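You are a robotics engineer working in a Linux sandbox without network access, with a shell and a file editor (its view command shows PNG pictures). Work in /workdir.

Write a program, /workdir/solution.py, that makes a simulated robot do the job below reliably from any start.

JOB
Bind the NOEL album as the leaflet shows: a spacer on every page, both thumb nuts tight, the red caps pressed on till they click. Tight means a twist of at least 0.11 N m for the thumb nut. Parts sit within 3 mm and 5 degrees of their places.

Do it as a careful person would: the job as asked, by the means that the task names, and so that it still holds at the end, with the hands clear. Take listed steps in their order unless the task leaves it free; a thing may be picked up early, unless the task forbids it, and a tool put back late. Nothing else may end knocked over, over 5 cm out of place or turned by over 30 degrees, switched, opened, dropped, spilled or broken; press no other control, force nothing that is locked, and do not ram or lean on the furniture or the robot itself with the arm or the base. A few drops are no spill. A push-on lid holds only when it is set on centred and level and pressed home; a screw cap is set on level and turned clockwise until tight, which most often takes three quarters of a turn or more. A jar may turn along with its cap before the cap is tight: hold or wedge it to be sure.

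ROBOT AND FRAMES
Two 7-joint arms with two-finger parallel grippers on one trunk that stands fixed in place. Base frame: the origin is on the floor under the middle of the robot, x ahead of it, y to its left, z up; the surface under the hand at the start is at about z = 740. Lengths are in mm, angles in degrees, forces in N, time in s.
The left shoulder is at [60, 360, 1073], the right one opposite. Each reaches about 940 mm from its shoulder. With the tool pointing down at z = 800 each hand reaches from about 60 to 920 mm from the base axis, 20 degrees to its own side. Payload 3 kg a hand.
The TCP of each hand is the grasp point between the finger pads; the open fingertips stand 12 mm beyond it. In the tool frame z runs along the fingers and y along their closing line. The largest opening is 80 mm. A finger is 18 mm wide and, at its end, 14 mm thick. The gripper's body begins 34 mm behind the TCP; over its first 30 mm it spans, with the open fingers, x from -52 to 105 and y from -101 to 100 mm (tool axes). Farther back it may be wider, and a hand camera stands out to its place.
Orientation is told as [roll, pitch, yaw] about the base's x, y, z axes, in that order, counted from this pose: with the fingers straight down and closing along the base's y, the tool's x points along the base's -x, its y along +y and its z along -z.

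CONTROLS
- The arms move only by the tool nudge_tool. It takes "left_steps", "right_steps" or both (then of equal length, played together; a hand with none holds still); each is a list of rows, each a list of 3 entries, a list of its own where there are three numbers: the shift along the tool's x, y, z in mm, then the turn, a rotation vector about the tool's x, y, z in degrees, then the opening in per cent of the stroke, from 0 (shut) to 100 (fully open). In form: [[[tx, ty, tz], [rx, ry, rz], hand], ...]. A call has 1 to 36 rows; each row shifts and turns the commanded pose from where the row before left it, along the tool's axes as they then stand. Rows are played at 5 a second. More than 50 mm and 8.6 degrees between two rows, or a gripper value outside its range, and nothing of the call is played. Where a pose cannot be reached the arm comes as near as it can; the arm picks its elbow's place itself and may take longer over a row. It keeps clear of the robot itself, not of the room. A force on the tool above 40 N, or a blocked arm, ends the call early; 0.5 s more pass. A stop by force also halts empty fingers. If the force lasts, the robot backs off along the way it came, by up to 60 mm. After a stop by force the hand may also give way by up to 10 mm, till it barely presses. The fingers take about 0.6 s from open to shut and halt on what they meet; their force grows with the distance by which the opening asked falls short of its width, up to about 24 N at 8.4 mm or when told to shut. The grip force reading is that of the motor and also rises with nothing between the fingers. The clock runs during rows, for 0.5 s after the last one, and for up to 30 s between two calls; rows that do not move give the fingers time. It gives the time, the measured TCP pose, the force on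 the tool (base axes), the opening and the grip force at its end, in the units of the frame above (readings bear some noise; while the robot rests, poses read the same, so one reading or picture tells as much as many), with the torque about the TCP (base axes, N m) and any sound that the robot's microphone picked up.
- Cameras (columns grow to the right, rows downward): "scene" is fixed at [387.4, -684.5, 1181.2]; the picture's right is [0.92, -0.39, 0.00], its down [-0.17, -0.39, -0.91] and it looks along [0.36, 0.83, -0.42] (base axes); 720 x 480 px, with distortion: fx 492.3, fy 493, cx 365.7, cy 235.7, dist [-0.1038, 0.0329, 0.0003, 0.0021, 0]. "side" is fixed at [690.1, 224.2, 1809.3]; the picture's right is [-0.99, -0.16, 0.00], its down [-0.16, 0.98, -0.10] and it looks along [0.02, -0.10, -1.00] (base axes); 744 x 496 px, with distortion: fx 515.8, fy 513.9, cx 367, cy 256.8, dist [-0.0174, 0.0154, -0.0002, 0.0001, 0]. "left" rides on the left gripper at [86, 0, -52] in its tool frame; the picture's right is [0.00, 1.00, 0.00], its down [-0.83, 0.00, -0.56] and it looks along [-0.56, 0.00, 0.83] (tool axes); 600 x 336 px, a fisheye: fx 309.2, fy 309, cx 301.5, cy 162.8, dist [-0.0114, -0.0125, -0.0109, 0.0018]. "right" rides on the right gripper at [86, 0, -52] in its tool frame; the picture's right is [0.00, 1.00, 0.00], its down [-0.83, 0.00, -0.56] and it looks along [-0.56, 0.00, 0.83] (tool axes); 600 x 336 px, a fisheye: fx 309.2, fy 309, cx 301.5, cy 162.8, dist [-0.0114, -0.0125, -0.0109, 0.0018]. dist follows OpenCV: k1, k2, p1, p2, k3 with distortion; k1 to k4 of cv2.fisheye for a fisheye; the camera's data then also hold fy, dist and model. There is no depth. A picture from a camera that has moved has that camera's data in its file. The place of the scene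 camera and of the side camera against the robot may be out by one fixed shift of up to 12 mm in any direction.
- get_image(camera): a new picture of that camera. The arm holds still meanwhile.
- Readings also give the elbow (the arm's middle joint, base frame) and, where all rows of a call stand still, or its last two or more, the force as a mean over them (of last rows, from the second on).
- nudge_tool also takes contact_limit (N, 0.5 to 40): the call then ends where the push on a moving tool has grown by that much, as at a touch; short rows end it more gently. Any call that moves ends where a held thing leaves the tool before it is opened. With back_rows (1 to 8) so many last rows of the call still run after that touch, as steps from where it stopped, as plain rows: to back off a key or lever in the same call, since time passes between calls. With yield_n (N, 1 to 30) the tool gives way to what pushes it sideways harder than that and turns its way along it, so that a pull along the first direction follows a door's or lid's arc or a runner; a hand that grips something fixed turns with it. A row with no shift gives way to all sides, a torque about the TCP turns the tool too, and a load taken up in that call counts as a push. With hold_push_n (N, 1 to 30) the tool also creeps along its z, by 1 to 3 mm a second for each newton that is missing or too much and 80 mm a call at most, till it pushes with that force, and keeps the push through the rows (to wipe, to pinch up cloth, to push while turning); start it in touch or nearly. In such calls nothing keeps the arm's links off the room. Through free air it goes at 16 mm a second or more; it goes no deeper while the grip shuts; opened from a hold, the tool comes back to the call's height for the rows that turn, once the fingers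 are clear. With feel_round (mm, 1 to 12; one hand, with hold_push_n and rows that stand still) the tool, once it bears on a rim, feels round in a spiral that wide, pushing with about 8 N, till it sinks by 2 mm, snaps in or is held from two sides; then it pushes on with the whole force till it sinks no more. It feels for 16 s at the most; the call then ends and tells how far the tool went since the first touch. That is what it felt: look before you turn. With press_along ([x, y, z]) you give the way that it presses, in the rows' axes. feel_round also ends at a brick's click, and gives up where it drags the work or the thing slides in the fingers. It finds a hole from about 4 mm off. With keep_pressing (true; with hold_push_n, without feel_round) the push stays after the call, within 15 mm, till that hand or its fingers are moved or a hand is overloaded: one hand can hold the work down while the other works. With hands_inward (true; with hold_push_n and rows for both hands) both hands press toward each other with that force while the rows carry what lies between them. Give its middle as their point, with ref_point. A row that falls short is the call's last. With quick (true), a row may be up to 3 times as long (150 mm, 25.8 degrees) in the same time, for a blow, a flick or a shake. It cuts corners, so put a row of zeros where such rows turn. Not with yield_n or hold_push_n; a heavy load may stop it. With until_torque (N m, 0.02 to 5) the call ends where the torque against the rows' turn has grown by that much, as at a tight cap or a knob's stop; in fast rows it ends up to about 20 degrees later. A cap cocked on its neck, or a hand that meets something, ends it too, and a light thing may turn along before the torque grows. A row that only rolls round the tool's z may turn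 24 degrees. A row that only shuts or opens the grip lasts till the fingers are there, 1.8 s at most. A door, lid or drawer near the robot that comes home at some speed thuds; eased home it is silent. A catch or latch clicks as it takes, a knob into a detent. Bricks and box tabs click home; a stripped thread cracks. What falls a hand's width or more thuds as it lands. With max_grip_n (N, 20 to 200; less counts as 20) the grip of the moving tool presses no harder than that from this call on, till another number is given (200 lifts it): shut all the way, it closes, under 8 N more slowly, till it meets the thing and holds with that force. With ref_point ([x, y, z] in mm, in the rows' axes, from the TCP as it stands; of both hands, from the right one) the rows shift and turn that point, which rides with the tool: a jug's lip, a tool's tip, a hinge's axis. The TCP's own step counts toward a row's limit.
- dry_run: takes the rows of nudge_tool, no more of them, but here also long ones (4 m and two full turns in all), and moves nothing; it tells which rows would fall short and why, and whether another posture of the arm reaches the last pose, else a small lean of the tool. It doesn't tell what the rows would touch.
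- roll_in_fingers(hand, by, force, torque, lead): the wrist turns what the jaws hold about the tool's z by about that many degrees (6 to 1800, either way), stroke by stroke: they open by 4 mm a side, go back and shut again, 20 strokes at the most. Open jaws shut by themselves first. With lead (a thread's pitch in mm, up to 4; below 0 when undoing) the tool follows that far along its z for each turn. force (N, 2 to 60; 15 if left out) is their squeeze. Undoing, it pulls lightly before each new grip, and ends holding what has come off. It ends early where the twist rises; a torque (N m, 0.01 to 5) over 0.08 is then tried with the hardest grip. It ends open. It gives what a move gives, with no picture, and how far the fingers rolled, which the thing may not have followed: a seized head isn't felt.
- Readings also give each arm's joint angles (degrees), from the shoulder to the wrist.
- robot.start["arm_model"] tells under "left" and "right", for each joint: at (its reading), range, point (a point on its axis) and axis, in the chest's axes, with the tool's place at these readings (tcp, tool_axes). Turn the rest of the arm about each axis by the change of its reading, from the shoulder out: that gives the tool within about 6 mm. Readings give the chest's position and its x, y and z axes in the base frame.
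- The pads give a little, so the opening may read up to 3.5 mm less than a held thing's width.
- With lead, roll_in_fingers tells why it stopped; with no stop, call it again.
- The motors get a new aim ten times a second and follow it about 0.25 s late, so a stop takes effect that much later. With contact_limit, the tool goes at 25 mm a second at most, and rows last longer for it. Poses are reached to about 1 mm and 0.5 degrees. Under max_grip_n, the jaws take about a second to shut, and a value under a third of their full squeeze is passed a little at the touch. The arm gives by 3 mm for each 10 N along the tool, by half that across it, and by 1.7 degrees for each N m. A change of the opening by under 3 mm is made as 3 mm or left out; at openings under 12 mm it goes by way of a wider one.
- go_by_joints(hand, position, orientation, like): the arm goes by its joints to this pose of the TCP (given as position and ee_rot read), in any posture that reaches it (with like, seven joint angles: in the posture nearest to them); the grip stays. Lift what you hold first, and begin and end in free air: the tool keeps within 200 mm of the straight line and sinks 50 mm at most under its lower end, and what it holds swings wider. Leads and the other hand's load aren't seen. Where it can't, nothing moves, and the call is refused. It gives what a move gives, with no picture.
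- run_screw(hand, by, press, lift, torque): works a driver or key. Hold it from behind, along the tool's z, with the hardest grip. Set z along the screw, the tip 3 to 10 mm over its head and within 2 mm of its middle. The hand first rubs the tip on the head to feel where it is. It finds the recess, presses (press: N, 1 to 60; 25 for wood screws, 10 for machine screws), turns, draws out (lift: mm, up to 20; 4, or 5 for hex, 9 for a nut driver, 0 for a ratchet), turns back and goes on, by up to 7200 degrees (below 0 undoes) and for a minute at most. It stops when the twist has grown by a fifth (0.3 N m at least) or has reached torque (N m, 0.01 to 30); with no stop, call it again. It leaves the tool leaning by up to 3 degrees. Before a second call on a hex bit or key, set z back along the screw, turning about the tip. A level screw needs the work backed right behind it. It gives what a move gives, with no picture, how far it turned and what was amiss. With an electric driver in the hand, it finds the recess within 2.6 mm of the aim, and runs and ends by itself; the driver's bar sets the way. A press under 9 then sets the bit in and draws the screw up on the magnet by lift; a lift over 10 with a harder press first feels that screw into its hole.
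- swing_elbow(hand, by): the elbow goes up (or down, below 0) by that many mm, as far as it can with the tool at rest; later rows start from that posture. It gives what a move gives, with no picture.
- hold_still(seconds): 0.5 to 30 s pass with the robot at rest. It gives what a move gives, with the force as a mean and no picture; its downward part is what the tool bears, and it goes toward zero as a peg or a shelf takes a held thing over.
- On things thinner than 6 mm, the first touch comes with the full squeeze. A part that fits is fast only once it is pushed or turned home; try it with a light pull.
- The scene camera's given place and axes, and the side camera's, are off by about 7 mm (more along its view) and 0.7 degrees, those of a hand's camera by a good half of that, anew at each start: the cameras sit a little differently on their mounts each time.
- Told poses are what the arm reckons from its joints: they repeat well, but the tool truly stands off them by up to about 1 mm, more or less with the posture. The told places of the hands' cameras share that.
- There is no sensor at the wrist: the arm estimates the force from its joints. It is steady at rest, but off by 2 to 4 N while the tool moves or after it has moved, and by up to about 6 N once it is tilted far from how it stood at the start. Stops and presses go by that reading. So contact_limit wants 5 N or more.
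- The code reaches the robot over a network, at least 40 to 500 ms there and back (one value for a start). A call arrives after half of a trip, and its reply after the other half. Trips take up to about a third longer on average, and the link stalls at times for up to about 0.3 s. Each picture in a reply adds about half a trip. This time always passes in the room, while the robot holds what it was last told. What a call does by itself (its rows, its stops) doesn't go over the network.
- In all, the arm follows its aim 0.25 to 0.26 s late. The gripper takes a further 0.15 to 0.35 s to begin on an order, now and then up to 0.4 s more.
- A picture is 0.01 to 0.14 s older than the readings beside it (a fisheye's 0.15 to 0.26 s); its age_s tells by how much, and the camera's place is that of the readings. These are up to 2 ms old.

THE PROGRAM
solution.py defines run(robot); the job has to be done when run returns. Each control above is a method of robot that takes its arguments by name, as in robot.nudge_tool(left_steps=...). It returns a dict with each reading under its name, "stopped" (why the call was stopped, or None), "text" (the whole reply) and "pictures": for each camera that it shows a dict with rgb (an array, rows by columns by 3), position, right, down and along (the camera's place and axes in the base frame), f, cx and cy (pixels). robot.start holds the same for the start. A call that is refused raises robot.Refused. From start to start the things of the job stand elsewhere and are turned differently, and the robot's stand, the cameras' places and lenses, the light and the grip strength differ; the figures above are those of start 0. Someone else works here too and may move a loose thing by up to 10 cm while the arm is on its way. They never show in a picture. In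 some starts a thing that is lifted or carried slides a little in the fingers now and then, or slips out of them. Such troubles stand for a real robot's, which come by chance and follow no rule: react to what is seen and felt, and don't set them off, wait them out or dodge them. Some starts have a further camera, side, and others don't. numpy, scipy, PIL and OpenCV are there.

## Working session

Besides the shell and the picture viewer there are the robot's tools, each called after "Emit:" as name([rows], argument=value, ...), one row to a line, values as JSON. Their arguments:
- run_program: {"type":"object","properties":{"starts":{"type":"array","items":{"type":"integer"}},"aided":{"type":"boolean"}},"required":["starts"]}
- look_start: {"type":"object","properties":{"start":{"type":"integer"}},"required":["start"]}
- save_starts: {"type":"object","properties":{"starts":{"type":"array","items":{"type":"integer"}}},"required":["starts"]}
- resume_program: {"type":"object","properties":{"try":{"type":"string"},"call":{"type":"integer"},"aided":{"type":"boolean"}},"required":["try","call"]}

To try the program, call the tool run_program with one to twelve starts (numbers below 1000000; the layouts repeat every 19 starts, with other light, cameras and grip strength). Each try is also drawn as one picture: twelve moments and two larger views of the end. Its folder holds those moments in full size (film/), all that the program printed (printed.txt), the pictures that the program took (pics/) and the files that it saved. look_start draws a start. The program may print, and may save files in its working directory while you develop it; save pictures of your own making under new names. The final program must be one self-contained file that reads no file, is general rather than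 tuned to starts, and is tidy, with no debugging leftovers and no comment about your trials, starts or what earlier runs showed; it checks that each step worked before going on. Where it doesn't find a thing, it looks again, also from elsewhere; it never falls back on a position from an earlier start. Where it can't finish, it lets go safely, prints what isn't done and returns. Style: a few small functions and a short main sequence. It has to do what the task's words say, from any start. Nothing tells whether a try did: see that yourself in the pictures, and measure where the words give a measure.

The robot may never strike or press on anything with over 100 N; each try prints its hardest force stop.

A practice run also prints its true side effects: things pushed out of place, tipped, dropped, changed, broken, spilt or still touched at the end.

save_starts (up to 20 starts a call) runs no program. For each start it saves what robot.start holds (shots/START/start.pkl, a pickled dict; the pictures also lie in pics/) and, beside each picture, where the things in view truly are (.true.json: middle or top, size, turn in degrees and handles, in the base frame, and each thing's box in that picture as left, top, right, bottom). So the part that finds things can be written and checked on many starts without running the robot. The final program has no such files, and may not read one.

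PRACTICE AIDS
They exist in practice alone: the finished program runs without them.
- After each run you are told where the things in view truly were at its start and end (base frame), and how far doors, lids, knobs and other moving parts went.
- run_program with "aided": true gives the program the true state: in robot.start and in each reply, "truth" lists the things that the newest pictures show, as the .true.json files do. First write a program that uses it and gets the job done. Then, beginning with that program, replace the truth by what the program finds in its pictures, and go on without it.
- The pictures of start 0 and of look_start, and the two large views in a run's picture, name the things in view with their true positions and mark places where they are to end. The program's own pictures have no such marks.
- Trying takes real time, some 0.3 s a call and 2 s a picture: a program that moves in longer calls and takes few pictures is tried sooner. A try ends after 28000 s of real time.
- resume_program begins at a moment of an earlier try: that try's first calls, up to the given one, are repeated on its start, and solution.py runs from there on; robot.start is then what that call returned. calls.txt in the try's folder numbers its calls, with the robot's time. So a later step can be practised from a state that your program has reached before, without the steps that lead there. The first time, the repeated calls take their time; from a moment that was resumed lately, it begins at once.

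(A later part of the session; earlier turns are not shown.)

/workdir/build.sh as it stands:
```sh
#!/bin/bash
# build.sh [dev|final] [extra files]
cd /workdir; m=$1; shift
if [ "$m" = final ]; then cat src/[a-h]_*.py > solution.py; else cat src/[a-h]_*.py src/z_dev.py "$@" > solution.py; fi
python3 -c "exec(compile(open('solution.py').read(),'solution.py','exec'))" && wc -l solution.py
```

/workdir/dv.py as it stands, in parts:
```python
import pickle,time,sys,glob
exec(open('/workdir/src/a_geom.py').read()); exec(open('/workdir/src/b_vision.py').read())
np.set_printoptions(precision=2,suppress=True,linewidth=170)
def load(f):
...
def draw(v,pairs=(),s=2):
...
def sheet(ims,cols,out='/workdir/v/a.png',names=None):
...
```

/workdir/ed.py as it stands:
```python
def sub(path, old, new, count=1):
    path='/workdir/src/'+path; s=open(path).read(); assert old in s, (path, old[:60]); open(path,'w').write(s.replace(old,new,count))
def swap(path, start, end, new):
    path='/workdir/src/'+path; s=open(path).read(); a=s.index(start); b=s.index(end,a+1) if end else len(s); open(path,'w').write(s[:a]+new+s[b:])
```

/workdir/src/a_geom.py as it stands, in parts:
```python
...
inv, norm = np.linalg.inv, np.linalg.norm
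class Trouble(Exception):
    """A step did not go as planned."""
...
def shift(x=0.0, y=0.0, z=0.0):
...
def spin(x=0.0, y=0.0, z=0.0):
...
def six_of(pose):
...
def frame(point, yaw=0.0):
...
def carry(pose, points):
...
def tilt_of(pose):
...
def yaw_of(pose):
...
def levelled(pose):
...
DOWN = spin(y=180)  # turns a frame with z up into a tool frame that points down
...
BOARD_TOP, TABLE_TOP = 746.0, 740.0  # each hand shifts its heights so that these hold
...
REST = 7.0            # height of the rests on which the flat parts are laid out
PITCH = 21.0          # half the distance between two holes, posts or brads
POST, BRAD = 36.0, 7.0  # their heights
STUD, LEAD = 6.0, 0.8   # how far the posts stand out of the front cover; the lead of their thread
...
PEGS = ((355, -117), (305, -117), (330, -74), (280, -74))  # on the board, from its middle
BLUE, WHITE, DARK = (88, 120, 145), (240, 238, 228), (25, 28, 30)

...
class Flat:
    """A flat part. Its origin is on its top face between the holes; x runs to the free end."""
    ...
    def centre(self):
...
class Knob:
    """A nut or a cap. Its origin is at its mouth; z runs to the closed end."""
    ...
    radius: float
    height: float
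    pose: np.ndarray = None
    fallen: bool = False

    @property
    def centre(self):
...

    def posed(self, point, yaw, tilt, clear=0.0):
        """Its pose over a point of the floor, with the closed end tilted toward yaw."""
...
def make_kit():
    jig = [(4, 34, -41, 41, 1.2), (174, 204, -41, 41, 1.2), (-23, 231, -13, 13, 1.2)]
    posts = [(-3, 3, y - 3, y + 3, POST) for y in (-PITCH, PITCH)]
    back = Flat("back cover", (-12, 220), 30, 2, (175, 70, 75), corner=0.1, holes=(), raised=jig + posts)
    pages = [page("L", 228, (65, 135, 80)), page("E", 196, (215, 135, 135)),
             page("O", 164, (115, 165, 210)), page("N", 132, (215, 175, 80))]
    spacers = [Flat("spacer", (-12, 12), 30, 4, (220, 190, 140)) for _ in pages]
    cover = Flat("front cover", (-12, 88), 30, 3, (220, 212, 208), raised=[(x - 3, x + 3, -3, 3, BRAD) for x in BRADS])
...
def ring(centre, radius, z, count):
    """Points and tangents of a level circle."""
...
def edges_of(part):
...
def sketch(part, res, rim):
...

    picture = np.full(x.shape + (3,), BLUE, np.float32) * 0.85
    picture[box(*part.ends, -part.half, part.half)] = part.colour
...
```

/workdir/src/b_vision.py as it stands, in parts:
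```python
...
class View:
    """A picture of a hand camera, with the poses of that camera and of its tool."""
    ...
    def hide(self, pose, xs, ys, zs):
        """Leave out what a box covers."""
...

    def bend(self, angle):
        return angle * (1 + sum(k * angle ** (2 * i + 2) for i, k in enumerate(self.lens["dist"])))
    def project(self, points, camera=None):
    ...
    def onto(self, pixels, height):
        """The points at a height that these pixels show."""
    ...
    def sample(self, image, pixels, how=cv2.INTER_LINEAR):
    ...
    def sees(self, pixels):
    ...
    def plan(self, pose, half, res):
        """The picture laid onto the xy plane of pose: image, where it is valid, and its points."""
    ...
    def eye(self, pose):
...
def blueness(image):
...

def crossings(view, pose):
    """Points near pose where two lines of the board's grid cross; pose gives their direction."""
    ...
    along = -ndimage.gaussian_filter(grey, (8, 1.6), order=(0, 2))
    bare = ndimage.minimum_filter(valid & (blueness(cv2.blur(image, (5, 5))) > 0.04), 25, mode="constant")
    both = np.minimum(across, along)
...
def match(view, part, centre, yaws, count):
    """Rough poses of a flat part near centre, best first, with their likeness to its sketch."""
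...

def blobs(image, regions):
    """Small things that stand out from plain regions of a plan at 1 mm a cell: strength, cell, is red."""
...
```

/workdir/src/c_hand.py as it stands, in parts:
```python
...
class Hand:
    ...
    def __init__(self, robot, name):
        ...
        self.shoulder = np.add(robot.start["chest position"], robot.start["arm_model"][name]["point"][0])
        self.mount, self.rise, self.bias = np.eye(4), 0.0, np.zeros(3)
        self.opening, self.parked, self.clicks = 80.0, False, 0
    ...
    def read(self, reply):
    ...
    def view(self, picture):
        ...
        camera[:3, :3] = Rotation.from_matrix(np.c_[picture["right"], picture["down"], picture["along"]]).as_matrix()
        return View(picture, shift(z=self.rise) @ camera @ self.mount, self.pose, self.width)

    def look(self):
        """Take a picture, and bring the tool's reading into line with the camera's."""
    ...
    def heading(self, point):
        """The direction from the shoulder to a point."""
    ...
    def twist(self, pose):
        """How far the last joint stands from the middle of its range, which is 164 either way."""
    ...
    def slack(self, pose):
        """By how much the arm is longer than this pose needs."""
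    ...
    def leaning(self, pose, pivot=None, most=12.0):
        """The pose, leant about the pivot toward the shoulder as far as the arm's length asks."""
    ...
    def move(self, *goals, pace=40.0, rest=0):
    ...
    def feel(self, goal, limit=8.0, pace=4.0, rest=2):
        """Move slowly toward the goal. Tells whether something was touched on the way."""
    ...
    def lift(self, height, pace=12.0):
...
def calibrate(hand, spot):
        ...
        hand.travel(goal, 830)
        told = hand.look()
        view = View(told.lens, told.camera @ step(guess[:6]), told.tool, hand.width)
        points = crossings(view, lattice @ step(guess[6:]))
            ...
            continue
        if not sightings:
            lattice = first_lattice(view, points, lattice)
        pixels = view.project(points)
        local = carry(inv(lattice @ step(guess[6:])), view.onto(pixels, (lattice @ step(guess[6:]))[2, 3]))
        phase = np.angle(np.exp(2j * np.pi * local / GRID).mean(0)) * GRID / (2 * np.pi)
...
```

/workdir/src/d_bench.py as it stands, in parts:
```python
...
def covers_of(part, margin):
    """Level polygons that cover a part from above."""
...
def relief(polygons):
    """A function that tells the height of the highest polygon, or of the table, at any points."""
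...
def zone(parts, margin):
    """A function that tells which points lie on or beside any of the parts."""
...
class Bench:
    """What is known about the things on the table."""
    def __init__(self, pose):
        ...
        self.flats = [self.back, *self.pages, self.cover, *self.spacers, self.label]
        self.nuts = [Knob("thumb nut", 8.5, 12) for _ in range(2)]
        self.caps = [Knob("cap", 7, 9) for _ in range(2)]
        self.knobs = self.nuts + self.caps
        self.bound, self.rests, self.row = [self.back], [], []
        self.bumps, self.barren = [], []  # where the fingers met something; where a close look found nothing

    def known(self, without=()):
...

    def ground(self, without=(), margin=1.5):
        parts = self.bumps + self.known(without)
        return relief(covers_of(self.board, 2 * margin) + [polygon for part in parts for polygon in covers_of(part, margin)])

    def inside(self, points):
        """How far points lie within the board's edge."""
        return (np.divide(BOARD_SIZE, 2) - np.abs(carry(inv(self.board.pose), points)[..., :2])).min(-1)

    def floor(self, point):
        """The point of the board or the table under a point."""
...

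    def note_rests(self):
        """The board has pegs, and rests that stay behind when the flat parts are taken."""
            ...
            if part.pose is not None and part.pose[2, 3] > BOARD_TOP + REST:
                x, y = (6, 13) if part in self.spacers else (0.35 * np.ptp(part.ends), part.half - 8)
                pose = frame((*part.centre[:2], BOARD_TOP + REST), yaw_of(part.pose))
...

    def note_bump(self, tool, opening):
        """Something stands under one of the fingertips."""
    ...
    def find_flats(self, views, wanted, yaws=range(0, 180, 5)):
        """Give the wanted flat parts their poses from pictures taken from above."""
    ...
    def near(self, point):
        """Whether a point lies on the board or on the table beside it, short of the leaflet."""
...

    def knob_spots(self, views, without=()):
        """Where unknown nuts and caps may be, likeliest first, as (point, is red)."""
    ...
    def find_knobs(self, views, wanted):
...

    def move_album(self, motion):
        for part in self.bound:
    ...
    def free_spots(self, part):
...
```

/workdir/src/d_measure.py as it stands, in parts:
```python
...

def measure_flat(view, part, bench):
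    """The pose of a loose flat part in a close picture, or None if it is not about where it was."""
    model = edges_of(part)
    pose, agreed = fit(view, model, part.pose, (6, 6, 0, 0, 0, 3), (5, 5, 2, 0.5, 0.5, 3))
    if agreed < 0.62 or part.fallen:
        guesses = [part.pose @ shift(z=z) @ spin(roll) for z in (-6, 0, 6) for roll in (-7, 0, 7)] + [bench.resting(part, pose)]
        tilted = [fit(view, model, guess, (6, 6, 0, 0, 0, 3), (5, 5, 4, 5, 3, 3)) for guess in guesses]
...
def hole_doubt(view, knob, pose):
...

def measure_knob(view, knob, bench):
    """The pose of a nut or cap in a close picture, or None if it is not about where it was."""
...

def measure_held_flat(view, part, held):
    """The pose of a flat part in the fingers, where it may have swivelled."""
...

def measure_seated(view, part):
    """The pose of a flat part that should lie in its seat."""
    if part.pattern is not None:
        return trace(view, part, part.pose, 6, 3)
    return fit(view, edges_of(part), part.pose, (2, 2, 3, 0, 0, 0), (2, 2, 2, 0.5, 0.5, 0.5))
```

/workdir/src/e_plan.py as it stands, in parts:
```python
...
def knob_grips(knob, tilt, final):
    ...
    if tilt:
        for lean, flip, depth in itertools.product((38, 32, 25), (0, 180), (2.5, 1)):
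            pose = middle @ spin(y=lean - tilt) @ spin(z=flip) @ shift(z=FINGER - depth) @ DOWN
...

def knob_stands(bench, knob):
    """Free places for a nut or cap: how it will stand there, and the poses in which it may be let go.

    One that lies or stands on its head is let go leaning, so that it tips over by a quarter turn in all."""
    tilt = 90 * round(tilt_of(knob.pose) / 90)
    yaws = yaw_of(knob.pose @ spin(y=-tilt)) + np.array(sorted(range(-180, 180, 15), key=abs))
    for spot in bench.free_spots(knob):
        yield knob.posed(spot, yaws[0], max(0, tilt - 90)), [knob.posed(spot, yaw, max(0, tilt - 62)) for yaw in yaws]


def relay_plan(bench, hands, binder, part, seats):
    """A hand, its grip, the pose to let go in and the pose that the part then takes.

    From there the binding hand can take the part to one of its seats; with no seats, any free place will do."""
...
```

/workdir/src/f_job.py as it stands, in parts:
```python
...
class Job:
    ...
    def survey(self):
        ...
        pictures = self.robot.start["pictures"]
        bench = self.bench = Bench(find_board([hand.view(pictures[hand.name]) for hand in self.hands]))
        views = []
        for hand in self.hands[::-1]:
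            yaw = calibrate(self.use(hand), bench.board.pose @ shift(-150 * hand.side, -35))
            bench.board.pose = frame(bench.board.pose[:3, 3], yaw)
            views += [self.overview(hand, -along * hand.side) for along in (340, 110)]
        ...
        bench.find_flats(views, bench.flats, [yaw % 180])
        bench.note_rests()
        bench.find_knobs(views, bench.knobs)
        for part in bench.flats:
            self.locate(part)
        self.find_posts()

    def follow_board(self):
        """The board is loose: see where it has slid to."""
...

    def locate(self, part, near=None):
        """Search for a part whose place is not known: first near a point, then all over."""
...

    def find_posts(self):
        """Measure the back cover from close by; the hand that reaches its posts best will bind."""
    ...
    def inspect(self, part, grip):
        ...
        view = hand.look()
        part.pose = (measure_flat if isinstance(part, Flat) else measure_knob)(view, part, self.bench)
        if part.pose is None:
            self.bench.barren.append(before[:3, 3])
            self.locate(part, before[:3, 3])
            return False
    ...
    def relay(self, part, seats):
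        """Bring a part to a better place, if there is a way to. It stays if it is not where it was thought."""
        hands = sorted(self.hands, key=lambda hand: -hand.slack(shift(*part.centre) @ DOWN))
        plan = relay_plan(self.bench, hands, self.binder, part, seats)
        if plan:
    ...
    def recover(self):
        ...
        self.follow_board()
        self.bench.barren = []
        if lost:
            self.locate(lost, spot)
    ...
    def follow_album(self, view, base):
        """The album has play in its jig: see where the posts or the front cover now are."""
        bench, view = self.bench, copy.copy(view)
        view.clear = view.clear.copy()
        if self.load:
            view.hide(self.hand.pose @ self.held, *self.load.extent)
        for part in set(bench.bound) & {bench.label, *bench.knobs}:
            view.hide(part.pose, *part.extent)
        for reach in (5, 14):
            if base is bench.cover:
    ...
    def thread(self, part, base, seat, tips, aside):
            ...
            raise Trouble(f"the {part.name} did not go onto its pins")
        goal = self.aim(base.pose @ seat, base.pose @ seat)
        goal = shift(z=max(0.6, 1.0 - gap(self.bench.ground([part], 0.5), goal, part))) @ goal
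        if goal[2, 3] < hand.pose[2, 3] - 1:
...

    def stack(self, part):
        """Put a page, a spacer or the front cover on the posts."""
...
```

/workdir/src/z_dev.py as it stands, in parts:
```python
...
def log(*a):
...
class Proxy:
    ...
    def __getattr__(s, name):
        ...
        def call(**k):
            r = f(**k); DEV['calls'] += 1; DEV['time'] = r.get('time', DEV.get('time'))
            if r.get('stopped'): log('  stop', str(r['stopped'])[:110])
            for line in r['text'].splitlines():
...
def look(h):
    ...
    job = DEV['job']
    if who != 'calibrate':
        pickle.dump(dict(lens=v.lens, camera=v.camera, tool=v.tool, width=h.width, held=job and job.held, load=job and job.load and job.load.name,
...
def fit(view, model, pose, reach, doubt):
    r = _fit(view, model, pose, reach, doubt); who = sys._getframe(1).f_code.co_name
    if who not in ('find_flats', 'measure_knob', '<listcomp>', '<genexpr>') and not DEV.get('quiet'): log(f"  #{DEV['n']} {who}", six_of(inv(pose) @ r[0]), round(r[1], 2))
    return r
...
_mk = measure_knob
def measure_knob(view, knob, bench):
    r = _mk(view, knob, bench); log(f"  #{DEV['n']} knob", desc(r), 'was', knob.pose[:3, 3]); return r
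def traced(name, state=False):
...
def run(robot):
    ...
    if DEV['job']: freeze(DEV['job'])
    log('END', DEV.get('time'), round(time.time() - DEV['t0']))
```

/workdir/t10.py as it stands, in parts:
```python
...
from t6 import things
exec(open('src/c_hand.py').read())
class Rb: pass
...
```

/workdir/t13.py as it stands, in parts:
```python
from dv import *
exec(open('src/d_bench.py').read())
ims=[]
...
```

```bash
cd /workdir && cat > e.py <<'E'
from ed import *
# --- colours
sub('a_geom.py','BLUE, WHITE, DARK = (88, 120, 145), (240, 238, 228), (25, 28, 30)','BLUE, WHITE, DARK = (81, 94, 101), (240, 238, 228), (25, 28, 30)')
sub('a_geom.py','np.full(x.shape + (3,), BLUE, np.float32) * 0.85','np.full(x.shape + (3,), BLUE, np.float32)')
sub('a_geom.py','''    height: float
    pose: np.ndarray = None
''','''    height: float
    hues: tuple  # from and to of log(red / green), and of log(red / blue)
    pose: np.ndarray = None
''')
sub('a_geom.py','''    def posed(self, point''','''    def discord(self, colours):
        """How far the colours of some pixels are from its own."""
        logs = np.log(colours + 10)
        hues = np.percentile(logs[:, :1] - logs[:, 1:], 65, axis=0)
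        return norm(hues - np.clip(hues, *np.transpose(self.hues)))

    def posed(self, point''')
sub('d_bench.py','Knob("thumb nut", 8.5, 12)','Knob("thumb nut", 8.5, 12, ((-0.05, 0.12), (-0.05, 0.25)))')
sub('d_bench.py','Knob("cap", 7, 9)','Knob("cap", 7, 9, ((0.65, 3), (0.65, 3)))')
swap('b_vision.py','def blobs(',None,'''def roundness(image):
    """How much of a circle of edges, as wide as a nut or cap, lies round each cell of a plan at 1 mm a cell."""
    gx, gy = np.gradient(cv2.GaussianBlur(np.log(image + 15), (0, 0), 0.9), axis=(0, 1))
    arcs = []
    for x, y in ring((0, 0), 1, 0, 24)[:12, :2].tolist():
        strength = np.maximum(norm(gx * x + gy * y, axis=2) - norm(gy * x - gx * y, axis=2), 0)
        strength /= strength + 0.015
        arcs += [np.max([np.roll(strength, (round(r * x), round(r * y)), (0, 1)) for r in radii], 0)
                 for radii in ((6.5, 7.5, 8.5), (-6.5, -7.5, -8.5))]
    return cv2.GaussianBlur(np.mean(arcs, 0), (0, 0), 0.8)
''')
sub('b_vision.py','''    bare = ndimage.minimum_filter(valid & (blueness(cv2.blur(image, (5, 5))) > 0.04), 25, mode="constant")''',
'''    bare = ndimage.minimum_filter(valid & (blueness(cv2.blur(image, (5, 5))) > 0.05), 25, mode="constant")''')
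sub('b_vision.py','''def crossings(view, pose):''','''def colour_gains(view, pose):
    """The gains that take a camera's colour cast off the board, which fills most of the plan round pose."""
    image, valid, _ = view.plan(pose, (110, 110), 2)
    colours = image[valid][np.argsort(blueness(image[valid]))]
    gains = BLUE / np.median(colours[len(colours) * 3 // 5:len(colours) * 4 // 5], 0)
    return gains / gains.mean()


def crossings(view, pose):''')
sub('b_vision.py','''    def bend(self, angle):''','''    def without(self, boxes):
        """A copy that leaves out what some boxes cover, each given as a pose and its extent."""
        view = copy.copy(self)
        view.clear = self.clear.copy()
        for pose, extent in boxes:
            view.hide(pose, *extent)
        return view

    def bend(self, angle):''')
sub('c_hand.py','self.mount, self.rise, self.bias = np.eye(4), 0.0, np.zeros(3)','self.mount, self.gains, self.rise, self.bias = np.eye(4), np.ones(3), 0.0, np.zeros(3)')
sub('c_hand.py','''        return View(picture, shift(z=self.rise)''','''        picture = {**picture, "rgb": np.minimum(picture["rgb"] * self.gains, 255).astype(np.uint8)}
        return View(picture, shift(z=self.rise)''')
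sub('c_hand.py','''        told = hand.look()
''','''        if not sightings:
            hand.gains = hand.gains * colour_gains(hand.look(), spot)
        told = hand.look()
''')
# --- rests
swap('d_bench.py','''                x, y = (6, 13) if part in self.spacers''','''    def note_bump''','''                middle, length = frame((*part.centre[:2], BOARD_TOP + REST), yaw_of(part.pose)), np.ptp(part.ends)
                if length > 90:
                    self.rests += [Flat("rest", (-4, 4), 20, REST, BLUE, pose=middle @ shift(3.5 + way * length)) for way in (-0.316, 0.316)]
                else:
                    x, y = (6, 13) if part in self.spacers else (20, 6)
                    self.rests.append(Flat("rest", (-x, x), y, REST, BLUE, pose=middle))
                    self.row += self.rests[-1:] * (part in self.spacers)

''')
swap('d_bench.py','    def ground(self','    def inside','''    def ground(self, without=(), margin=1.5):
        """The relief of the bench. A loose spacer stands out more, lest it be gripped with a page that lies on it."""
        polygons = covers_of(self.board, 2 * margin)
        for part in self.bumps + self.known(without):
            guard = 3 if margin and part in self.spacers and part not in self.bound else 0
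            polygons += [polygon + [0, 0, guard] for polygon in covers_of(part, margin)]
        return relief(polygons)

''')
swap('d_bench.py','    def floor(self','    def note_rests','''    def floors(self, point):
        """The heights at which a nut or cap near a point may stand."""
        ground = self.ground(self.knobs, 0)
        heights, counts = np.unique(ground(np.vstack([ring(point, radius, 0, 12) for radius in (3, 6, 9, 12)])).round(), return_counts=True)
        return heights[counts > 5]

''')
swap('d_bench.py','    def knob_spots','    def move_album','''    def knob_spots(self, views, knob):
        """Where pictures from above suggest that a nut or cap stands, likeliest first, with the likelihood."""
        found, disc = [], np.argwhere(norm(np.indices((11, 11)) - 5, axis=0) < 5.5) - 5
        ground, taken = self.ground(self.knobs, 0), zone([other for other in self.knobs if other.pose is not None], 6)
        for view in views:
            image, valid, points = view.plan(frame(view.onto([view.lens["cx"], view.lens["cy"]], BOARD_TOP + 8)), (260, 300), 1.0)
            bare = view.without((part.pose, part.extent) for part in self.known())
            score = roundness(image) * ndimage.minimum_filter(valid, 13, mode="constant")
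            for cell in np.argwhere((score == ndimage.maximum_filter(score, 13)) & (score > 0.35)):
                point = points[tuple(cell)]
                pixel = view.project(point[None])
                for _ in range(2):
                    point = view.onto(pixel[0], ground(point) + 8)
                slant = norm(point[:2] - view.camera[:2, 3]) / (view.camera[2, 3] - point[2])
                doubt = 1.5 * knob.discord(image[tuple((cell + disc).T)]) + 0.1 * slant ** 2 + 0.3 * (not bare.sees(pixel)[0])
                if self.near(point) and not taken(point):
                    found.append((score[tuple(cell)] - doubt, point - [0, 0, 8]))
        spots = []
        for likelihood, point in sorted(found, key=lambda f: -f[0]):
            if all(norm(point[:2] - other[:2]) > 13 for _, other in spots):
                spots.append((likelihood, point))
        return spots

''')
E
python3 e.py && cat > t2.py <<'E'
exec(open('t1.py').read())
import json
def truth(s):
    out={}
    for f in glob.glob(f'shots/{s%19}/pics/*.true.json'):
        for t in json.load(open(f))['things']:
            if t['name'] in('thumb nut','brad cap'): out[tuple(t['centre'])]=(t['name']=='brad cap',t['tilt'])
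    return out
def bench_of(r):
    P=r['poses']; b=Bench(P[-1][1])
    for p,(n,T) in zip(b.flats+b.knobs,P): p.pose=T
    return b
GAINS=pickle.load(open('v/gains.pkl','rb'))
def states(run): return sorted(glob.glob(f'runs/{run}/state_*.pkl'),key=lambda f:int(f.split('_')[-1][:-4]))
def wb(run,r,side):
    g=np.array(BLUE)/GAINS[run,side] if (run,side) in GAINS else np.ones(3); g=g/g.mean()
    return View({**r['lens'],'rgb':np.minimum(r['lens']['rgb']*g,255).astype(np.uint8)},r['camera'],r['tool'],r['width'])
E
sed -i "s/^nut=Knob.*cap=Knob('cap',7,9); /nut,_,cap,_=Bench(np.eye(4)).knobs; /" t1.py
cat > t3.py <<'E'
exec(open('t2.py').read())
for run in sorted(glob.glob('runs/015_*')+glob.glob('runs/009_*')):
    run=run[5:]; s=int(run.split('start')[1]); fs=sorted(glob.glob(f'runs/{run}/*overview.pkl'))[:4]
    if s==2: continue
    old=thaw_file(states(run)[1 if s!=6 else 2]).bench
    b=Bench(old.board.pose)
    for p,q in zip(b.flats,old.flats): p.pose=q.pose
    b.note_rests(); T=truth(s)
    views=[wb(run,pickle.load(open(f,'rb')),side) for f,side in zip(fs,('right','right','left','left'))]
    print(run,end=' ')
    for k in (b.nuts[0],b.caps[0]):
        t0=time.time(); S=b.knob_spots(views,k)
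        for l,p in S[:4]:
            d,t=min((norm(p[:2]-np.array(t)[:2]),t) for t in T)
            print('%.2f'%l+('*%.0f'%d if d<12 and T[t][0]==(k.name=='cap') else '(%d,%d)'%(p[0],p[1])),end=' ')
        print('|',end=' ')
    print('%.1fs'%(time.time()-t0))
E
python3 t3.py
```

```text
009_start0 0.81*4 0.77*4 0.54(680,-289) 0.52(677,-145) | 0.91*2 0.91*0 0.55(658,-67) 0.46(832,236) | 3.4s
009_start1 0.96*2 0.95*1 0.51(599,-291) 0.51(599,-266) | 0.91*3 0.90*3 0.55(658,-165) 0.52(832,-470) | 3.8s
009_start11 0.78*1 0.67*7 0.51(596,-297) 0.49(889,-489) | 0.91*1 0.87(696,-88) 0.54(659,-167) 0.44(828,-470) | 3.0s
009_start12 0.95*1 0.94*1 0.50(659,-70) 0.48(555,286) | 0.90*1 0.90*4 0.55(659,-167) 0.43(834,138) | 2.0s
009_start14 0.94*1 0.94*1 0.48(741,328) 0.48(704,-19) | 0.90*2 0.90*0 0.56(656,-117) 0.46(832,187) | 2.6s
009_start3 0.96*1 0.68*1 0.52(658,89) 0.51(660,29) | 0.91*0 0.90*2 0.56(657,-67) 0.43(827,214) | 2.3s
009_start5 0.96*1 0.81*0 0.51(680,-295) 0.50(679,-345) | 0.92*1 0.91*2 0.56(659,-218) 0.55(827,-522) | 3.0s
009_start9 0.95*2 0.89*2 0.52(826,154) 0.52(657,-69) | 0.90*3 0.89*3 0.56(658,-166) 0.47(832,139) | 2.7s
015_start0 0.81*3 0.76*3 0.54(678,-144) 0.51(678,-194) | 0.91*2 0.91*0 0.55(657,-68) 0.48(826,-371) | 3.3s
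015_start11 0.76*2 0.71*5 0.64*9 0.51(596,-298) | 0.91*1 0.91*2 0.51(660,-167) 0.47(828,-471) | 3.4s
015_start13 0.92(676,-227) 0.78*2 0.72*2 0.50(705,140) | 0.87*1 0.85*5 0.57(657,-168) 0.45(833,135) | 3.8s
015_start15 0.94*1 0.90*1 0.52(680,-244) 0.50(704,-10) | 0.90*1 0.90*1 0.53(827,-472) 0.52(659,-168) | 2.8s
015_start16 0.96*1 0.74*7 0.74*9 0.53(704,80) | 0.91*1 0.91*2 0.55(657,-166) 0.55(826,-471) | 3.2s
015_start17 0.95*0 0.94*2 0.52(680,-245) 0.51(828,156) | 0.93*3 0.89*1 0.54(660,-167) 0.45(833,137) | 2.4s
015_start4 0.96*0 0.76*1 0.59(680,-244) 0.51(660,-11) | 0.91*1 0.90*2 0.56(659,-167) 0.49(828,-471) | 2.2s
015_start5 0.96*1 0.79*1 0.53(680,-345) 0.52(681,-295) | 0.92*1 0.91*3 0.63(828,-522) 0.53(660,-219) | 2.3s
015_start6 0.79*3 0.74*2 0.53(677,-243) 0.52(703,-68) | 0.92*0 0.90*1 0.56(656,-167) 0.54(824,-471) | 3.3s
015_start7 0.94*1 0.75*3 0.53(660,-72) 0.51(679,-245) | 0.91*1 0.91*3 0.55(659,-169) 0.53(828,-472) | 2.2s
015_start9 0.95*2 0.91*2 0.50(829,-82) 0.49(658,-68) | 0.91*2 0.90*3 0.56(658,-165) 0.46(832,140) | 2.6s
```

```bash
cd /workdir && cat > e.py <<'E'
from ed import *
swap('d_measure.py','def measure_knob(','def measure_held_flat','''def measure_knob(view, knob, rough, bench):
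    """The pose of a nut or cap in a close picture, or None if it is not about where the rough pose has it."""
    model, centre, results = edges_of(knob), carry(rough, [0, 0, knob.height / 2]), []
    yaw = yaw_of(rough @ spin(y=-90 * round(tilt_of(rough) / 90)))
    body = np.vstack([ring((0, 0), knob.radius / 2, z * knob.height, 12)[:, :3] for z in (0.1, 0.3, 0.5, 0.7)])
    ground, floors = bench.ground(bench.knobs, 0), bench.floors(centre)
    for tilt, turns in ((0, [0]), (180, [0]), (90, range(0, 360, 20))):
        reach, doubt = ((0, 12, 12, 0, 0, 0), (0.7, 8, 8, 10, 0.1, 0.1)) if tilt == 90 else ((12, 12, 0, 0, 0, 0), (8, 8, 0.7, 0.1, 0.1, 0.1))
        for floor, turn in itertools.product(floors, turns):
            pose, agreed = fit(view, model, knob.posed((*centre[:2], floor), yaw + turn, tilt), reach, doubt)
            if abs(ground(ring(carry(pose, [0, 0, knob.height / 2]), 3, 0, 12)).max() - floor) < 2:
                colours = view.sample(view.rgb, view.project(carry(pose, body))[None])[0]
                results.append((agreed - 0.3 * hole_doubt(view, knob, pose) - 1.5 * knob.discord(colours), pose))
                DBG.append((results[-1][0], agreed, tilt, hole_doubt(view, knob, pose), knob.discord(colours), np.percentile(np.log(colours[:,:1]+10)-np.log(colours[:,1:]+10),65,axis=0), pose))
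        if any(score > 0.6 for score, _ in results):
            break
    score, pose = max(results, key=lambda result: result[0], default=(0, None))
    return pose if score > 0.4 else None


''')
E
python3 e.py && cat > t6.py <<'E'
exec(open('t2.py').read())
import re
from multiprocessing import Pool
jobs=[]
for run in sorted(glob.glob('runs/015_*')):
    for l in open(run+'/log.txt'):
        m=re.match(r'\[(\d+)\] +#(\d+) knob',l)
        if m: jobs.append((run[5:],int(m[2]),np.array(l.split('was')[1].strip(' []\n').split(),float)))
def one(job):
    global DBG
    run,n,was=job; r=rec(run,n); b=bench_of(r)
    st=thaw_file(states(run)[2]).bench; b0=Bench(st.board.pose)
    for p,q in zip(b0.flats,thaw_file(states(run)[1 if run!='015_start6' else 2]).bench.flats): p.pose=q.pose
    b0.note_rests(); b.rests=b0.rests
    for q in b.rests: q.pose=b.board.pose@inv(b0.board.pose)@q.pose
    k=min((k for k in b.knobs if k.pose is not None),key=lambda k:norm(k.pose[:3,3]-was))
    best=None
    side='right' if abs(r['lens']['cx']-json.load(open(f'runs/{run}/pics/000_right.json'))['cx'])<1e-6 and abs(r['lens']['cy']-json.load(open(f'runs/{run}/pics/000_right.json'))['cy'])<1e-6 else 'left'
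    v=wb(run,r,side); DBG=[]; t=time.time(); P=measure_knob(v,k,k.pose,b)
    d=max(DBG,key=lambda d:d[0],default=None)
    c=v.project(k.centre[None])[0].astype(int); im=draw(v,[(edges_of(k),d[-1])] if d else [],1)
    im=cv2.copyMakeBorder(im,60,60,60,60,0)[c[1]+15:c[1]+105,c[0]+15:c[0]+105]
    return run,n,k.name,d and d[:-1],im,time.time()-t
with Pool(8) as p: R=p.map(one,jobs)
pickle.dump(R,open('v/R.pkl','wb'))
for i,(run,n,name,d,im,t) in enumerate(R):
    if not d or d[0]<0.68 or d[2]: print(i,run[4:],n,name,d and ('%.2f agreed %.2f tilt %d hole %.2f disc %.2f %s'%d),'%.0fs'%t)
good=np.array([d[5] for _,_,name,d,_,_ in R if d and d[0]>0.68 and name!='cap']); print(len(good),good.min(0),good.max(0))
good=np.array([d[5] for _,_,name,d,_,_ in R if d and d[0]>0.68 and name=='cap']); print(len(good),good.min(0),good.max(0))
idx=[i for i,r in enumerate(R) if not r[3] or r[3][0]<0.68 or r[3][2]]
sheet([cv2.resize(R[i][4],None,fx=1.5,fy=1.5) for i in idx],9,names=[str(i) for i in idx])
E
nproc; python3 t6.py
```

```text
2
0 start0 84 thumb nut 0.64 agreed 0.68 tilt 90 hole 0.00 disc 0.03 [0.11 0.28] 4s
1 start11 67 thumb nut 0.67 agreed 0.71 tilt 90 hole 0.00 disc 0.03 [0.1  0.28] 3s
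2 start11 68 thumb nut 0.65 agreed 0.65 tilt 90 hole 0.00 disc 0.00 [0.08 0.22] 4s
3 start11 71 thumb nut 0.02 agreed 0.34 tilt 90 hole 0.00 disc 0.21 [-0.16 -0.23] 3s
6 start11 97 thumb nut 0.48 agreed 0.48 tilt 90 hole 0.01 disc 0.00 [0.05 0.13] 9s
7 start13 67 thumb nut -0.29 agreed 0.34 tilt 90 hole 0.00 disc 0.42 [0.49 0.45] 1s
25 start17 115 cap 0.59 agreed 0.59 tilt 0 hole 0.00 disc 0.00 [1.01 1.06] 4s
28 start4 70 thumb nut 0.68 agreed 0.68 tilt 0 hole 0.00 disc 0.00 [0.06 0.16] 0s
29 start4 89 thumb nut 0.16 agreed 0.46 tilt 90 hole 0.00 disc 0.20 [-0.16 -0.21] 4s
30 start4 92 thumb nut 0.39 agreed 0.40 tilt 90 hole 0.01 disc 0.00 [0.02 0.18] 4s
32 start6 84 thumb nut 0.21 agreed 0.21 tilt 90 hole 0.00 disc 0.00 [0.08 0.19] 4s
33 start6 87 thumb nut 0.42 agreed 0.56 tilt 90 hole 0.00 disc 0.09 [-0.1  -0.13] 4s
37 start7 95 thumb nut 0.48 agreed 0.48 tilt 90 hole 0.01 disc 0.00 [0.09 0.2 ] 4s
38 start7 98 thumb nut 0.17 agreed 0.35 tilt 90 hole 0.03 disc 0.11 [-0.1  -0.15] 4s
39 start7 101 thumb nut 0.36 agreed 0.36 tilt 90 hole 0.00 disc 0.00 [ 0.06 -0.  ] 1s
21 [0.04 0.14] [0.1  0.24]
10 [0.78 0.82] [0.94 1.02]
```

View /workdir/v/a.png

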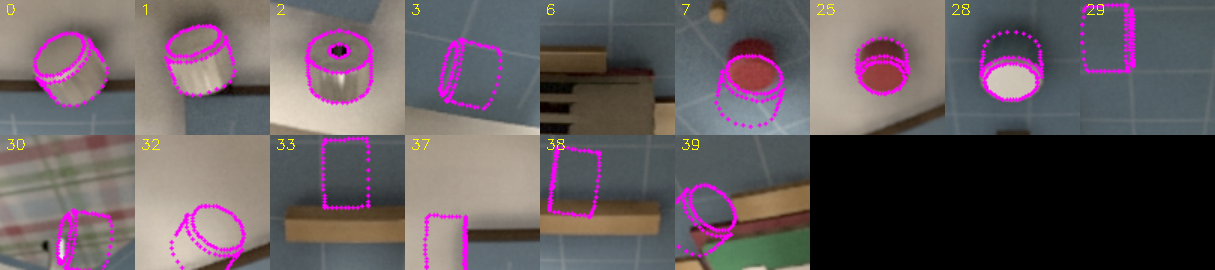

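```bash
cd /workdir && cat > e.py <<'E'
from ed import *
sub('d_bench.py','((-0.05, 0.12), (-0.05, 0.25))','((0, 0.14), (0.05, 0.32))')
swap('d_measure.py','def measure_knob(','def measure_held_flat','''def measure_knob(view, knob, rough, bench):
    """The pose of a nut or cap in a close picture, or None if it is not about where the rough pose has it."""
    model, centre, results = edges_of(knob), carry(rough, [0, 0, knob.height / 2]), []
    was = 90 * round(tilt_of(rough) / 90)
    body = np.vstack([ring((0, 0), knob.radius / 2, z * knob.height, 12)[:, :3] for z in (0.1, 0.3, 0.5, 0.7)])
    ground, floors = bench.ground(bench.knobs, 0), bench.floors(centre)
    for tilt, turns in ((0, [0]), (180, [0]), (90, range(0, 360, 20))):
        reach, doubt = ((0, 12, 12, 0, 0, 0), (0.7, 8, 8, 10, 0.1, 0.1)) if tilt == 90 else ((12, 12, 0, 0, 0, 0), (8, 8, 0.7, 0.1, 0.1, 0.1))
        for floor, turn in itertools.product(floors, turns):
            pose, agreed = fit(view, model, knob.posed((*centre[:2], floor), yaw_of(rough @ spin(y=-was)) + turn, tilt), reach, doubt)
            if abs(ground(ring(carry(pose, [0, 0, knob.height / 2]), 3, 0, 12)).max() - floor) < 2:
                colours = view.sample(view.rgb, view.project(carry(pose, body))[None])[0]
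                flaws = 0.3 * hole_doubt(view, knob, pose) + 1.5 * knob.discord(colours) + 0.09 * (tilt == 90 != was)
                results.append((agreed - flaws, pose))
        if any(score > 0.6 for score, _ in results):
            break
    score, pose = max(results, key=lambda result: result[0], default=(0, None))
    return pose if score > 0.44 else None


''')
sub('d_measure.py','''def measure_flat(view, part, bench):
    """The pose of a loose flat part in a close picture, or None if it is not about where it was."""
    model = edges_of(part)
    pose, agreed = fit(view, model, part.pose, (6, 6, 0, 0, 0, 3), (5, 5, 2, 0.5, 0.5, 3))
    if agreed < 0.62 or part.fallen:
        guesses = [part.pose @ shift(z=z)''','''def measure_flat(view, part, rough, bench):
    """The pose of a loose flat part in a close picture, or None if it is not about where the rough pose has it."""
    model = edges_of(part)
    pose, agreed = fit(view, model, rough, (6, 6, 0, 0, 0, 3), (5, 5, 2, 0.5, 0.5, 3))
    if agreed < 0.62 or part.fallen:
        guesses = [rough @ shift(z=z)''')
sub('d_bench.py','''        self.bumps, self.barren = [], []  # where the fingers met something; where a close look found nothing''','''        self.bumps = []  # where the fingers met something''')
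# --- job
sub('f_job.py','''        bench.note_rests()
        bench.find_knobs(views, bench.knobs)
        for part in bench.flats:
            self.locate(part)
        self.find_posts()
''','''        bench.note_rests()
        for part in bench.flats:
            self.locate(part)
        self.find_posts()
        for knob in bench.knobs:
            self.find_knob(knob, views, 0.6, [])
''')
swap('f_job.py','    def locate(self','    def find_posts','''    def nearest(self, point):
        """The hands, the one that reaches a point more easily first."""
        return sorted(self.hands, key=lambda hand: -hand.slack(shift(*point) @ DOWN))

    def find_knob(self, knob, views, least, barren):
        """Look closely where pictures from above suggest a nut or cap. Places without it are noted as barren."""
        for likelihood, point in self.bench.knob_spots(views, knob)[:8]:
            if knob.pose is None and likelihood > least and all(norm(point - other) > 10 for other in barren):
                hand = self.use(self.nearest(point)[0])
                hand.opening = 45
                self.go(hand.leaning(frame(point + [0, 0, 56], hand.heading(point) - 20 * hand.side) @ DOWN, most=25))
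                knob.pose = measure_knob(hand.look(), knob, frame(point), self.bench)
                barren.append(point)

    def locate(self, part, near=None):
        """Search for a part whose place is not known: first near a point, then all over."""
        bench, barren = self.bench, []
        rounds = [(0.56, (300, 80, -80, -300), -20), (0.48, (400, 220, 20, -160, -340), -90), (0.3, (360, 130, -130, -340), 30)]
        if near is not None:
            along = np.clip(carry(inv(bench.board.pose), near)[0], -380, 380)
            rounds.insert(0, (0.6, (along - 35, along + 35), -40))
        for least, alongs, across in rounds:
            if part.pose is not None:
                return
            views = []
            for along in alongs:
                side = np.sign(carry(bench.board.pose, [along, 0, 0])[1] + 120 * self.hand.side)
                views.append(self.overview(self.hands[int(side < 0)], along, across))
            if isinstance(part, Flat):
                bench.find_flats(views, [part])
            else:
                self.find_knob(part, views, least, barren)
        if part.pose is None:
            raise Trouble(f"the {part.name} was not found")

''')
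sub('f_job.py','''(view, part, self.bench)
        if part.pose is None:
            self.bench.barren.append(before[:3, 3])
''','''(view, part, before, self.bench)
        if part.pose is None:
''')
sub('f_job.py','''        hands = sorted(self.hands, key=lambda hand: -hand.slack(shift(*part.centre) @ DOWN))
        plan = relay_plan(self.bench, hands, self.binder, part, seats)''','''        plan = relay_plan(self.bench, self.nearest(part.centre), self.binder, part, seats)''')
sub('f_job.py','''        self.bench.barren = []
''','')
sub('f_job.py','''        bench, view = self.bench, copy.copy(view)
        view.clear = view.clear.copy()
        if self.load:
            view.hide(self.hand.pose @ self.held, *self.load.extent)
        for part in set(bench.bound) & {bench.label, *bench.knobs}:
            view.hide(part.pose, *part.extent)
''','''        bench = self.bench
        view = view.without((part.pose, part.extent) for part in bench.bound if part in [bench.label, *bench.knobs])
        if self.load:
            view.hide(self.hand.pose @ self.held, *self.load.extent)
''')
# --- lying knobs may also just be moved
sub('e_plan.py','''        for lean, flip, depth in itertools.product((38, 32, 25), (0, 180), (2.5, 1)):''','''        for lean, flip, depth in itertools.product((38, 32, 25, tilt - 90), (0, 180), (2.5, 1, 0)):''')
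sub('z_dev.py','''def measure_knob(view, knob, bench):
    r = _mk(view, knob, bench); log(f"  #{DEV['n']} knob", desc(r), 'was', knob.pose[:3, 3]); return r''','''def measure_knob(view, knob, rough, bench):
    r = _mk(view, knob, rough, bench); log(f"  #{DEV['n']} knob", knob.name, desc(r), 'was', rough[:3, 3]); return r''')
E
python3 e.py; sed -n '/def knob_grips/,/def serves/p' src/e_plan.py
```

```text
def knob_grips(knob, tilt, final):
    """Tool poses in the frame of a nut or cap that stands at a tilt, handiest first."""
    grips, middle = [], shift(z=knob.height / 2)
    if tilt:
        for lean, flip, depth in itertools.product((38, 32, 25, tilt - 90), (0, 180), (2.5, 1, 0)):
            pose = middle @ spin(y=lean - tilt) @ spin(z=flip) @ shift(z=FINGER - depth) @ DOWN
            grips.append((-lean / 10 - depth, pose))
    else:
        pitches, asides = ((0, -4, -8, 4, 8), [0]) if final else ((0, 5, -5, 12, -12, 20), (0, 3, -3, 5.5, -5.5))
        for yaw, pitch, aside, tips in itertools.product(range(0, 360, 15), pitches, asides, (2.5, 3.5, 5.5, 7)):
            if tips <= knob.height - 5:
                pose = spin(z=yaw) @ shift(z=tips) @ spin(y=pitch) @ shift(aside, 0, FINGER) @ DOWN
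                grips.append((abs(pitch) / 5 + abs(aside) + (tips - 2.5) ** 2 / 2, pose))
    return [grip for _, grip in sorted(grips, key=lambda g: g[0])]


def grips_for(part, pose, final):
    if isinstance(part, Flat):
        return flat_grips(part, final)
    tilt = 90 * round(tilt_of(pose) / 90)
    return [] if tilt and final else knob_grips(part, tilt, final)


def serves(hand, ground, part, tool, leeway=0.0):
```

```bash
cd /workdir && cat > e.py <<'E'
from ed import *
sub('e_plan.py','(38, 32, 25, tilt - 90)','(38, 32, 25, 0)')
swap('e_plan.py','def knob_stands','def relay_plan','''def knob_stands(bench, knob):
    """Free places for a nut or cap: how it will stand there, and the poses in which it may be let go.

    One that lies or stands on its head is let go leaning, so that it tips over by a quarter turn in all, or else as it is."""
    tilt = 90 * round(tilt_of(knob.pose) / 90)
    yaws = yaw_of(knob.pose @ spin(y=-tilt)) + np.array(sorted(range(-180, 180, 15), key=abs))
    for spot in bench.free_spots(knob):
        yield knob.posed(spot, yaws[0], max(0, tilt - 90)), [knob.posed(spot, yaw, max(0, tilt - 62)) for yaw in yaws]
        if tilt:
            yield knob.posed(spot, yaws[0], tilt), [knob.posed(spot, yaws[0], tilt)]


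''')
E
python3 e.py; cat > t7.py <<'E'
exec(open('t2.py').read())
import re
from multiprocessing import Pool
jobs=[]
for run in sorted(glob.glob('runs/015_*')):
    name=None
    for l in open(run+'/log.txt'):
        m=re.match(r'\[\d+\] thread (page .|spacer|label)',l)
        if m: name=m[1]
        m=re.match(r'\[(\d+)\] +#(\d+) measure_seated',l)
        if m: jobs.append((run[5:],int(m[2]),name))
def one(job):
    run,n,name=job; r=rec(run,n); b=bench_of(r); v=vw(r)
    c=[p for p in b.flats if p.name==name and norm((p.pose-b.back.pose)[:2,3])<60]; p=max(c,key=lambda p:p.pose[2,3])
    P,a=fit(v,edges_of(p),p.pose@shift(z=7),(1.5,1.5,10,0,0,0),(1.5,1.5,3,0.5,2,0.7))
    return run,n,name,six_of(inv(p.pose)@P),a
with Pool(2) as p: R=p.map(one,jobs)
for run in sorted({r[0] for r in R}): print(run[4:],' '.join('%.1f(%.2f)'%(r[3][2],r[4]) for r in R if r[0]==run))
E
python3 t7.py
```

```text
start0 1.4(0.75) 0.6(0.71) 0.6(0.71) -0.1(0.64) 0.2(0.77) 10.4(0.69) -1.2(0.63) -0.6(0.76) -1.1(0.60)
start11 0.7(0.77) 0.2(0.70) 0.2(0.75) 0.1(0.75) 0.4(0.74) -0.6(0.63) -0.9(0.82) -2.1(0.65)
start13 1.3(0.74) 0.4(0.77) 0.8(0.72) 0.2(0.70) 0.5(0.74) -0.7(0.78) -0.3(0.81) -1.5(0.65) -0.7(0.78)
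start15 1.0(0.76) 0.6(0.78) 0.1(0.73) -0.1(0.62) 0.0(0.74) -0.4(0.64) -0.9(0.78) -1.4(0.57) -0.2(0.85)
start16 0.7(0.74) 0.1(0.68) 4.6(0.78) 5.0(0.78) 4.9(0.76) 5.3(0.76) 4.9(0.78) 5.2(0.76) 4.7(0.78) 4.9(0.76)
start17 2.5(0.69) 0.7(0.65) 0.6(0.72) 0.2(0.64) 13.4(0.62) 0.1(0.72) -1.1(0.64) -0.7(0.76) -1.4(0.57) -0.5(0.75)
start4 1.4(0.72) 0.1(0.66) 0.7(0.71) -0.6(0.67) -0.2(0.72) -1.0(0.64) -0.6(0.77) -2.3(0.57)
start5 3.0(0.73)
start6 0.7(0.74) 0.6(0.70) 0.2(0.74) -0.6(0.69) 0.2(0.76) -0.4(0.64) -0.6(0.78) -1.7(0.64)
start7 1.1(0.77) -0.0(0.74) -0.3(0.75) -0.4(0.59) 0.3(0.75) -0.7(0.63) -0.8(0.80) -1.6(0.58)
start9 1.4(0.71) 0.3(0.74) 0.7(0.71) -0.2(0.63) 0.2(0.73) -1.0(0.73) -0.5(0.76) 0.4(0.54) -1.1(0.79)
```

```bash
cd /workdir && cat > e.py <<'E'
from ed import *
sub('a_geom.py','POST, BRAD = 36.0, 7.0','POST, BRAD = 35.5, 7.0')
sub('a_geom.py','jig = [(4, 34, -41, 41, 1.2), (174, 204, -41, 41, 1.2), (-23, 231, -13, 13, 1.2)]','jig = [(4, 34, -41, 41, 1), (174, 204, -41, 41, 1), (-23, 231, -13, 13, 1)]')
sub('a_geom.py','Flat("back cover", (-12, 220), 30, 2, ','Flat("back cover", (-12, 220), 30, 2.5, ')
sub('a_geom.py','Flat("spacer", (-12, 12), 30, 4, ','Flat("spacer", (-12, 12), 30, 3.5, ')
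swap('d_measure.py','def measure_seated',None,'''def measure_seated(view, part):
    """The pose of a flat part that should lie in its seat, but may hang higher on the pins."""
    if part.pattern is not None:
        return trace(view, part, part.pose @ shift(z=2), 6, 5)
    return fit(view, edges_of(part), part.pose @ shift(z=7), (1.5, 1.5, 10, 0, 0, 0), (1.5, 1.5, 3, 0.5, 2, 0.7))
''')
swap('f_job.py','''        goal = self.aim(base.pose @ seat, base.pose @ seat)
''','''    def stack(self''','''        self.lower(part, base.pose @ seat)
        self.release(35)
        self.check_seat(part)

    def lower(self, part, seat):
        """Slide the flat part in the fingers down its pins, from a little aside if it catches."""
        hand, goal = self.hand, self.aim(seat, seat)
        goal = shift(z=max(0.6, 1.0 - gap(self.bench.ground([part], 0.5), goal, part))) @ goal
        for aside in ((0, 0), (0.8, 0), (-0.8, 0), (0, 0.8), (0, -0.8)):
            if hand.pose[2, 3] < goal[2, 3] + 1.5:
                break
            if any(aside):
                hand.move(shift(*(goal - hand.pose)[:2, 3] + aside, 2) @ hand.pose)
            hand.feel(shift(*aside) @ goal, 10, pace=5, rest=0)
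        part.pose = seat

    def check_seat(self, part):
        """See that a flat part has come down into its seat, and take it as part of the album."""
        for _ in range(2):
            pose, agreed = measure_seated(self.hand.look(), part)
            if agreed > 0.35 and pose[2, 3] < part.pose[2, 3] + 3:
                part.pose = levelled(pose) if part is self.bench.cover else part.pose
                return self.bench.bound.append(part)
            self.hand.lift(15)
        part.pose = pose if agreed > 0.5 else part.pose
        raise Trouble(f"the {part.name} does not lie in its seat")

''')
E
python3 e.py; ./build.sh dev; cat > t8.py <<'E'
exec(open('t2.py').read())
job=last('015_start0'); b=job.bench
for k in b.knobs: k.hues=nut.hues
n=[k for k in b.nuts if not k.upright][0]; print(desc(n.pose), n.centre)
t=time.time(); plan=relay_plan(b,job.nearest(n.centre),job.binder,n,[]); print(time.time()-t, plan and (plan[0].name,desc(n.pose@plan[1]@DOWN),desc(plan[2]),desc(plan[3])))
g=b.ground([n])
for grip in grips_for(n,n.pose,False)[::3]: print(desc(n.pose@grip@DOWN), gap(g,n.pose@grip,n).round(1), job.hands[1].twist(n.pose@grip).round(), job.hands[1].slack(n.pose@grip).round())
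E
python3 t8.py
```

```text
1759 solution.py
[ 687.69 -292.6   748.59   79.09   42.96  -61.49] [ 690.56 -297.87  748.59]
0.02462625503540039 ('right', array([ 692.98, -302.33,  759.47,   21.97,   11.93,  -61.49]), array([627.05,   2.1 , 749.99,  20.31,  19.28, -46.49]), array([628.99,   0.05, 746.  ,   0.  ,   0.  , -61.49]))
[ 693.35 -303.01  756.08   33.39   18.14  -61.49] -3.3 -112.0 93.0
[ 692.96 -302.29  756.65   28.12   15.28  118.51] -2.9 68.0 106.0
[ 693.79 -303.82  757.26   33.39   18.14  -61.49] -2.2 -112.0 92.0
[ 693.34 -302.99  757.92   28.12   15.28  118.51] -0.3 68.0 106.0
[ 692.78 -301.95  758.56   21.97   11.93  -61.49] 0.1 -112.0 120.0
[ 693.59 -303.46  758.77   28.12   15.28  118.51] 0.6 68.0 106.0
[ 690.56 -297.87  758.09    0.      0.    -61.49] 0.1 -112.0 163.0
[ 690.56 -297.87  759.59    0.      0.    118.51] 1.6 68.0 163.0
```

```bash
cd /workdir && cat > e.py <<'E'
from ed import *
sub('z_dev.py','''            if r.get('stopped'):''','''            if r.get('truth'): DEV.setdefault('truth', []).append((DEV['calls'], name, r['truth']))
            if r.get('stopped'):''')
sub('z_dev.py','''    log('END',''','''    if DEV.get('truth'): pickle.dump(DEV['truth'], open('truth.pkl', 'wb'))
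    log('END',''')
sub('z_dev.py',"if who != 'calibrate':","if who != 'calibrate' or 0:")
sub('z_dev.py',"if who not in ('find_flats', 'measure_knob',","if who not in ('find_flats', 'fit_flat', 'measure_knob',")
E
python3 e.py; ./build.sh dev
```

```text
1761 solution.py
```

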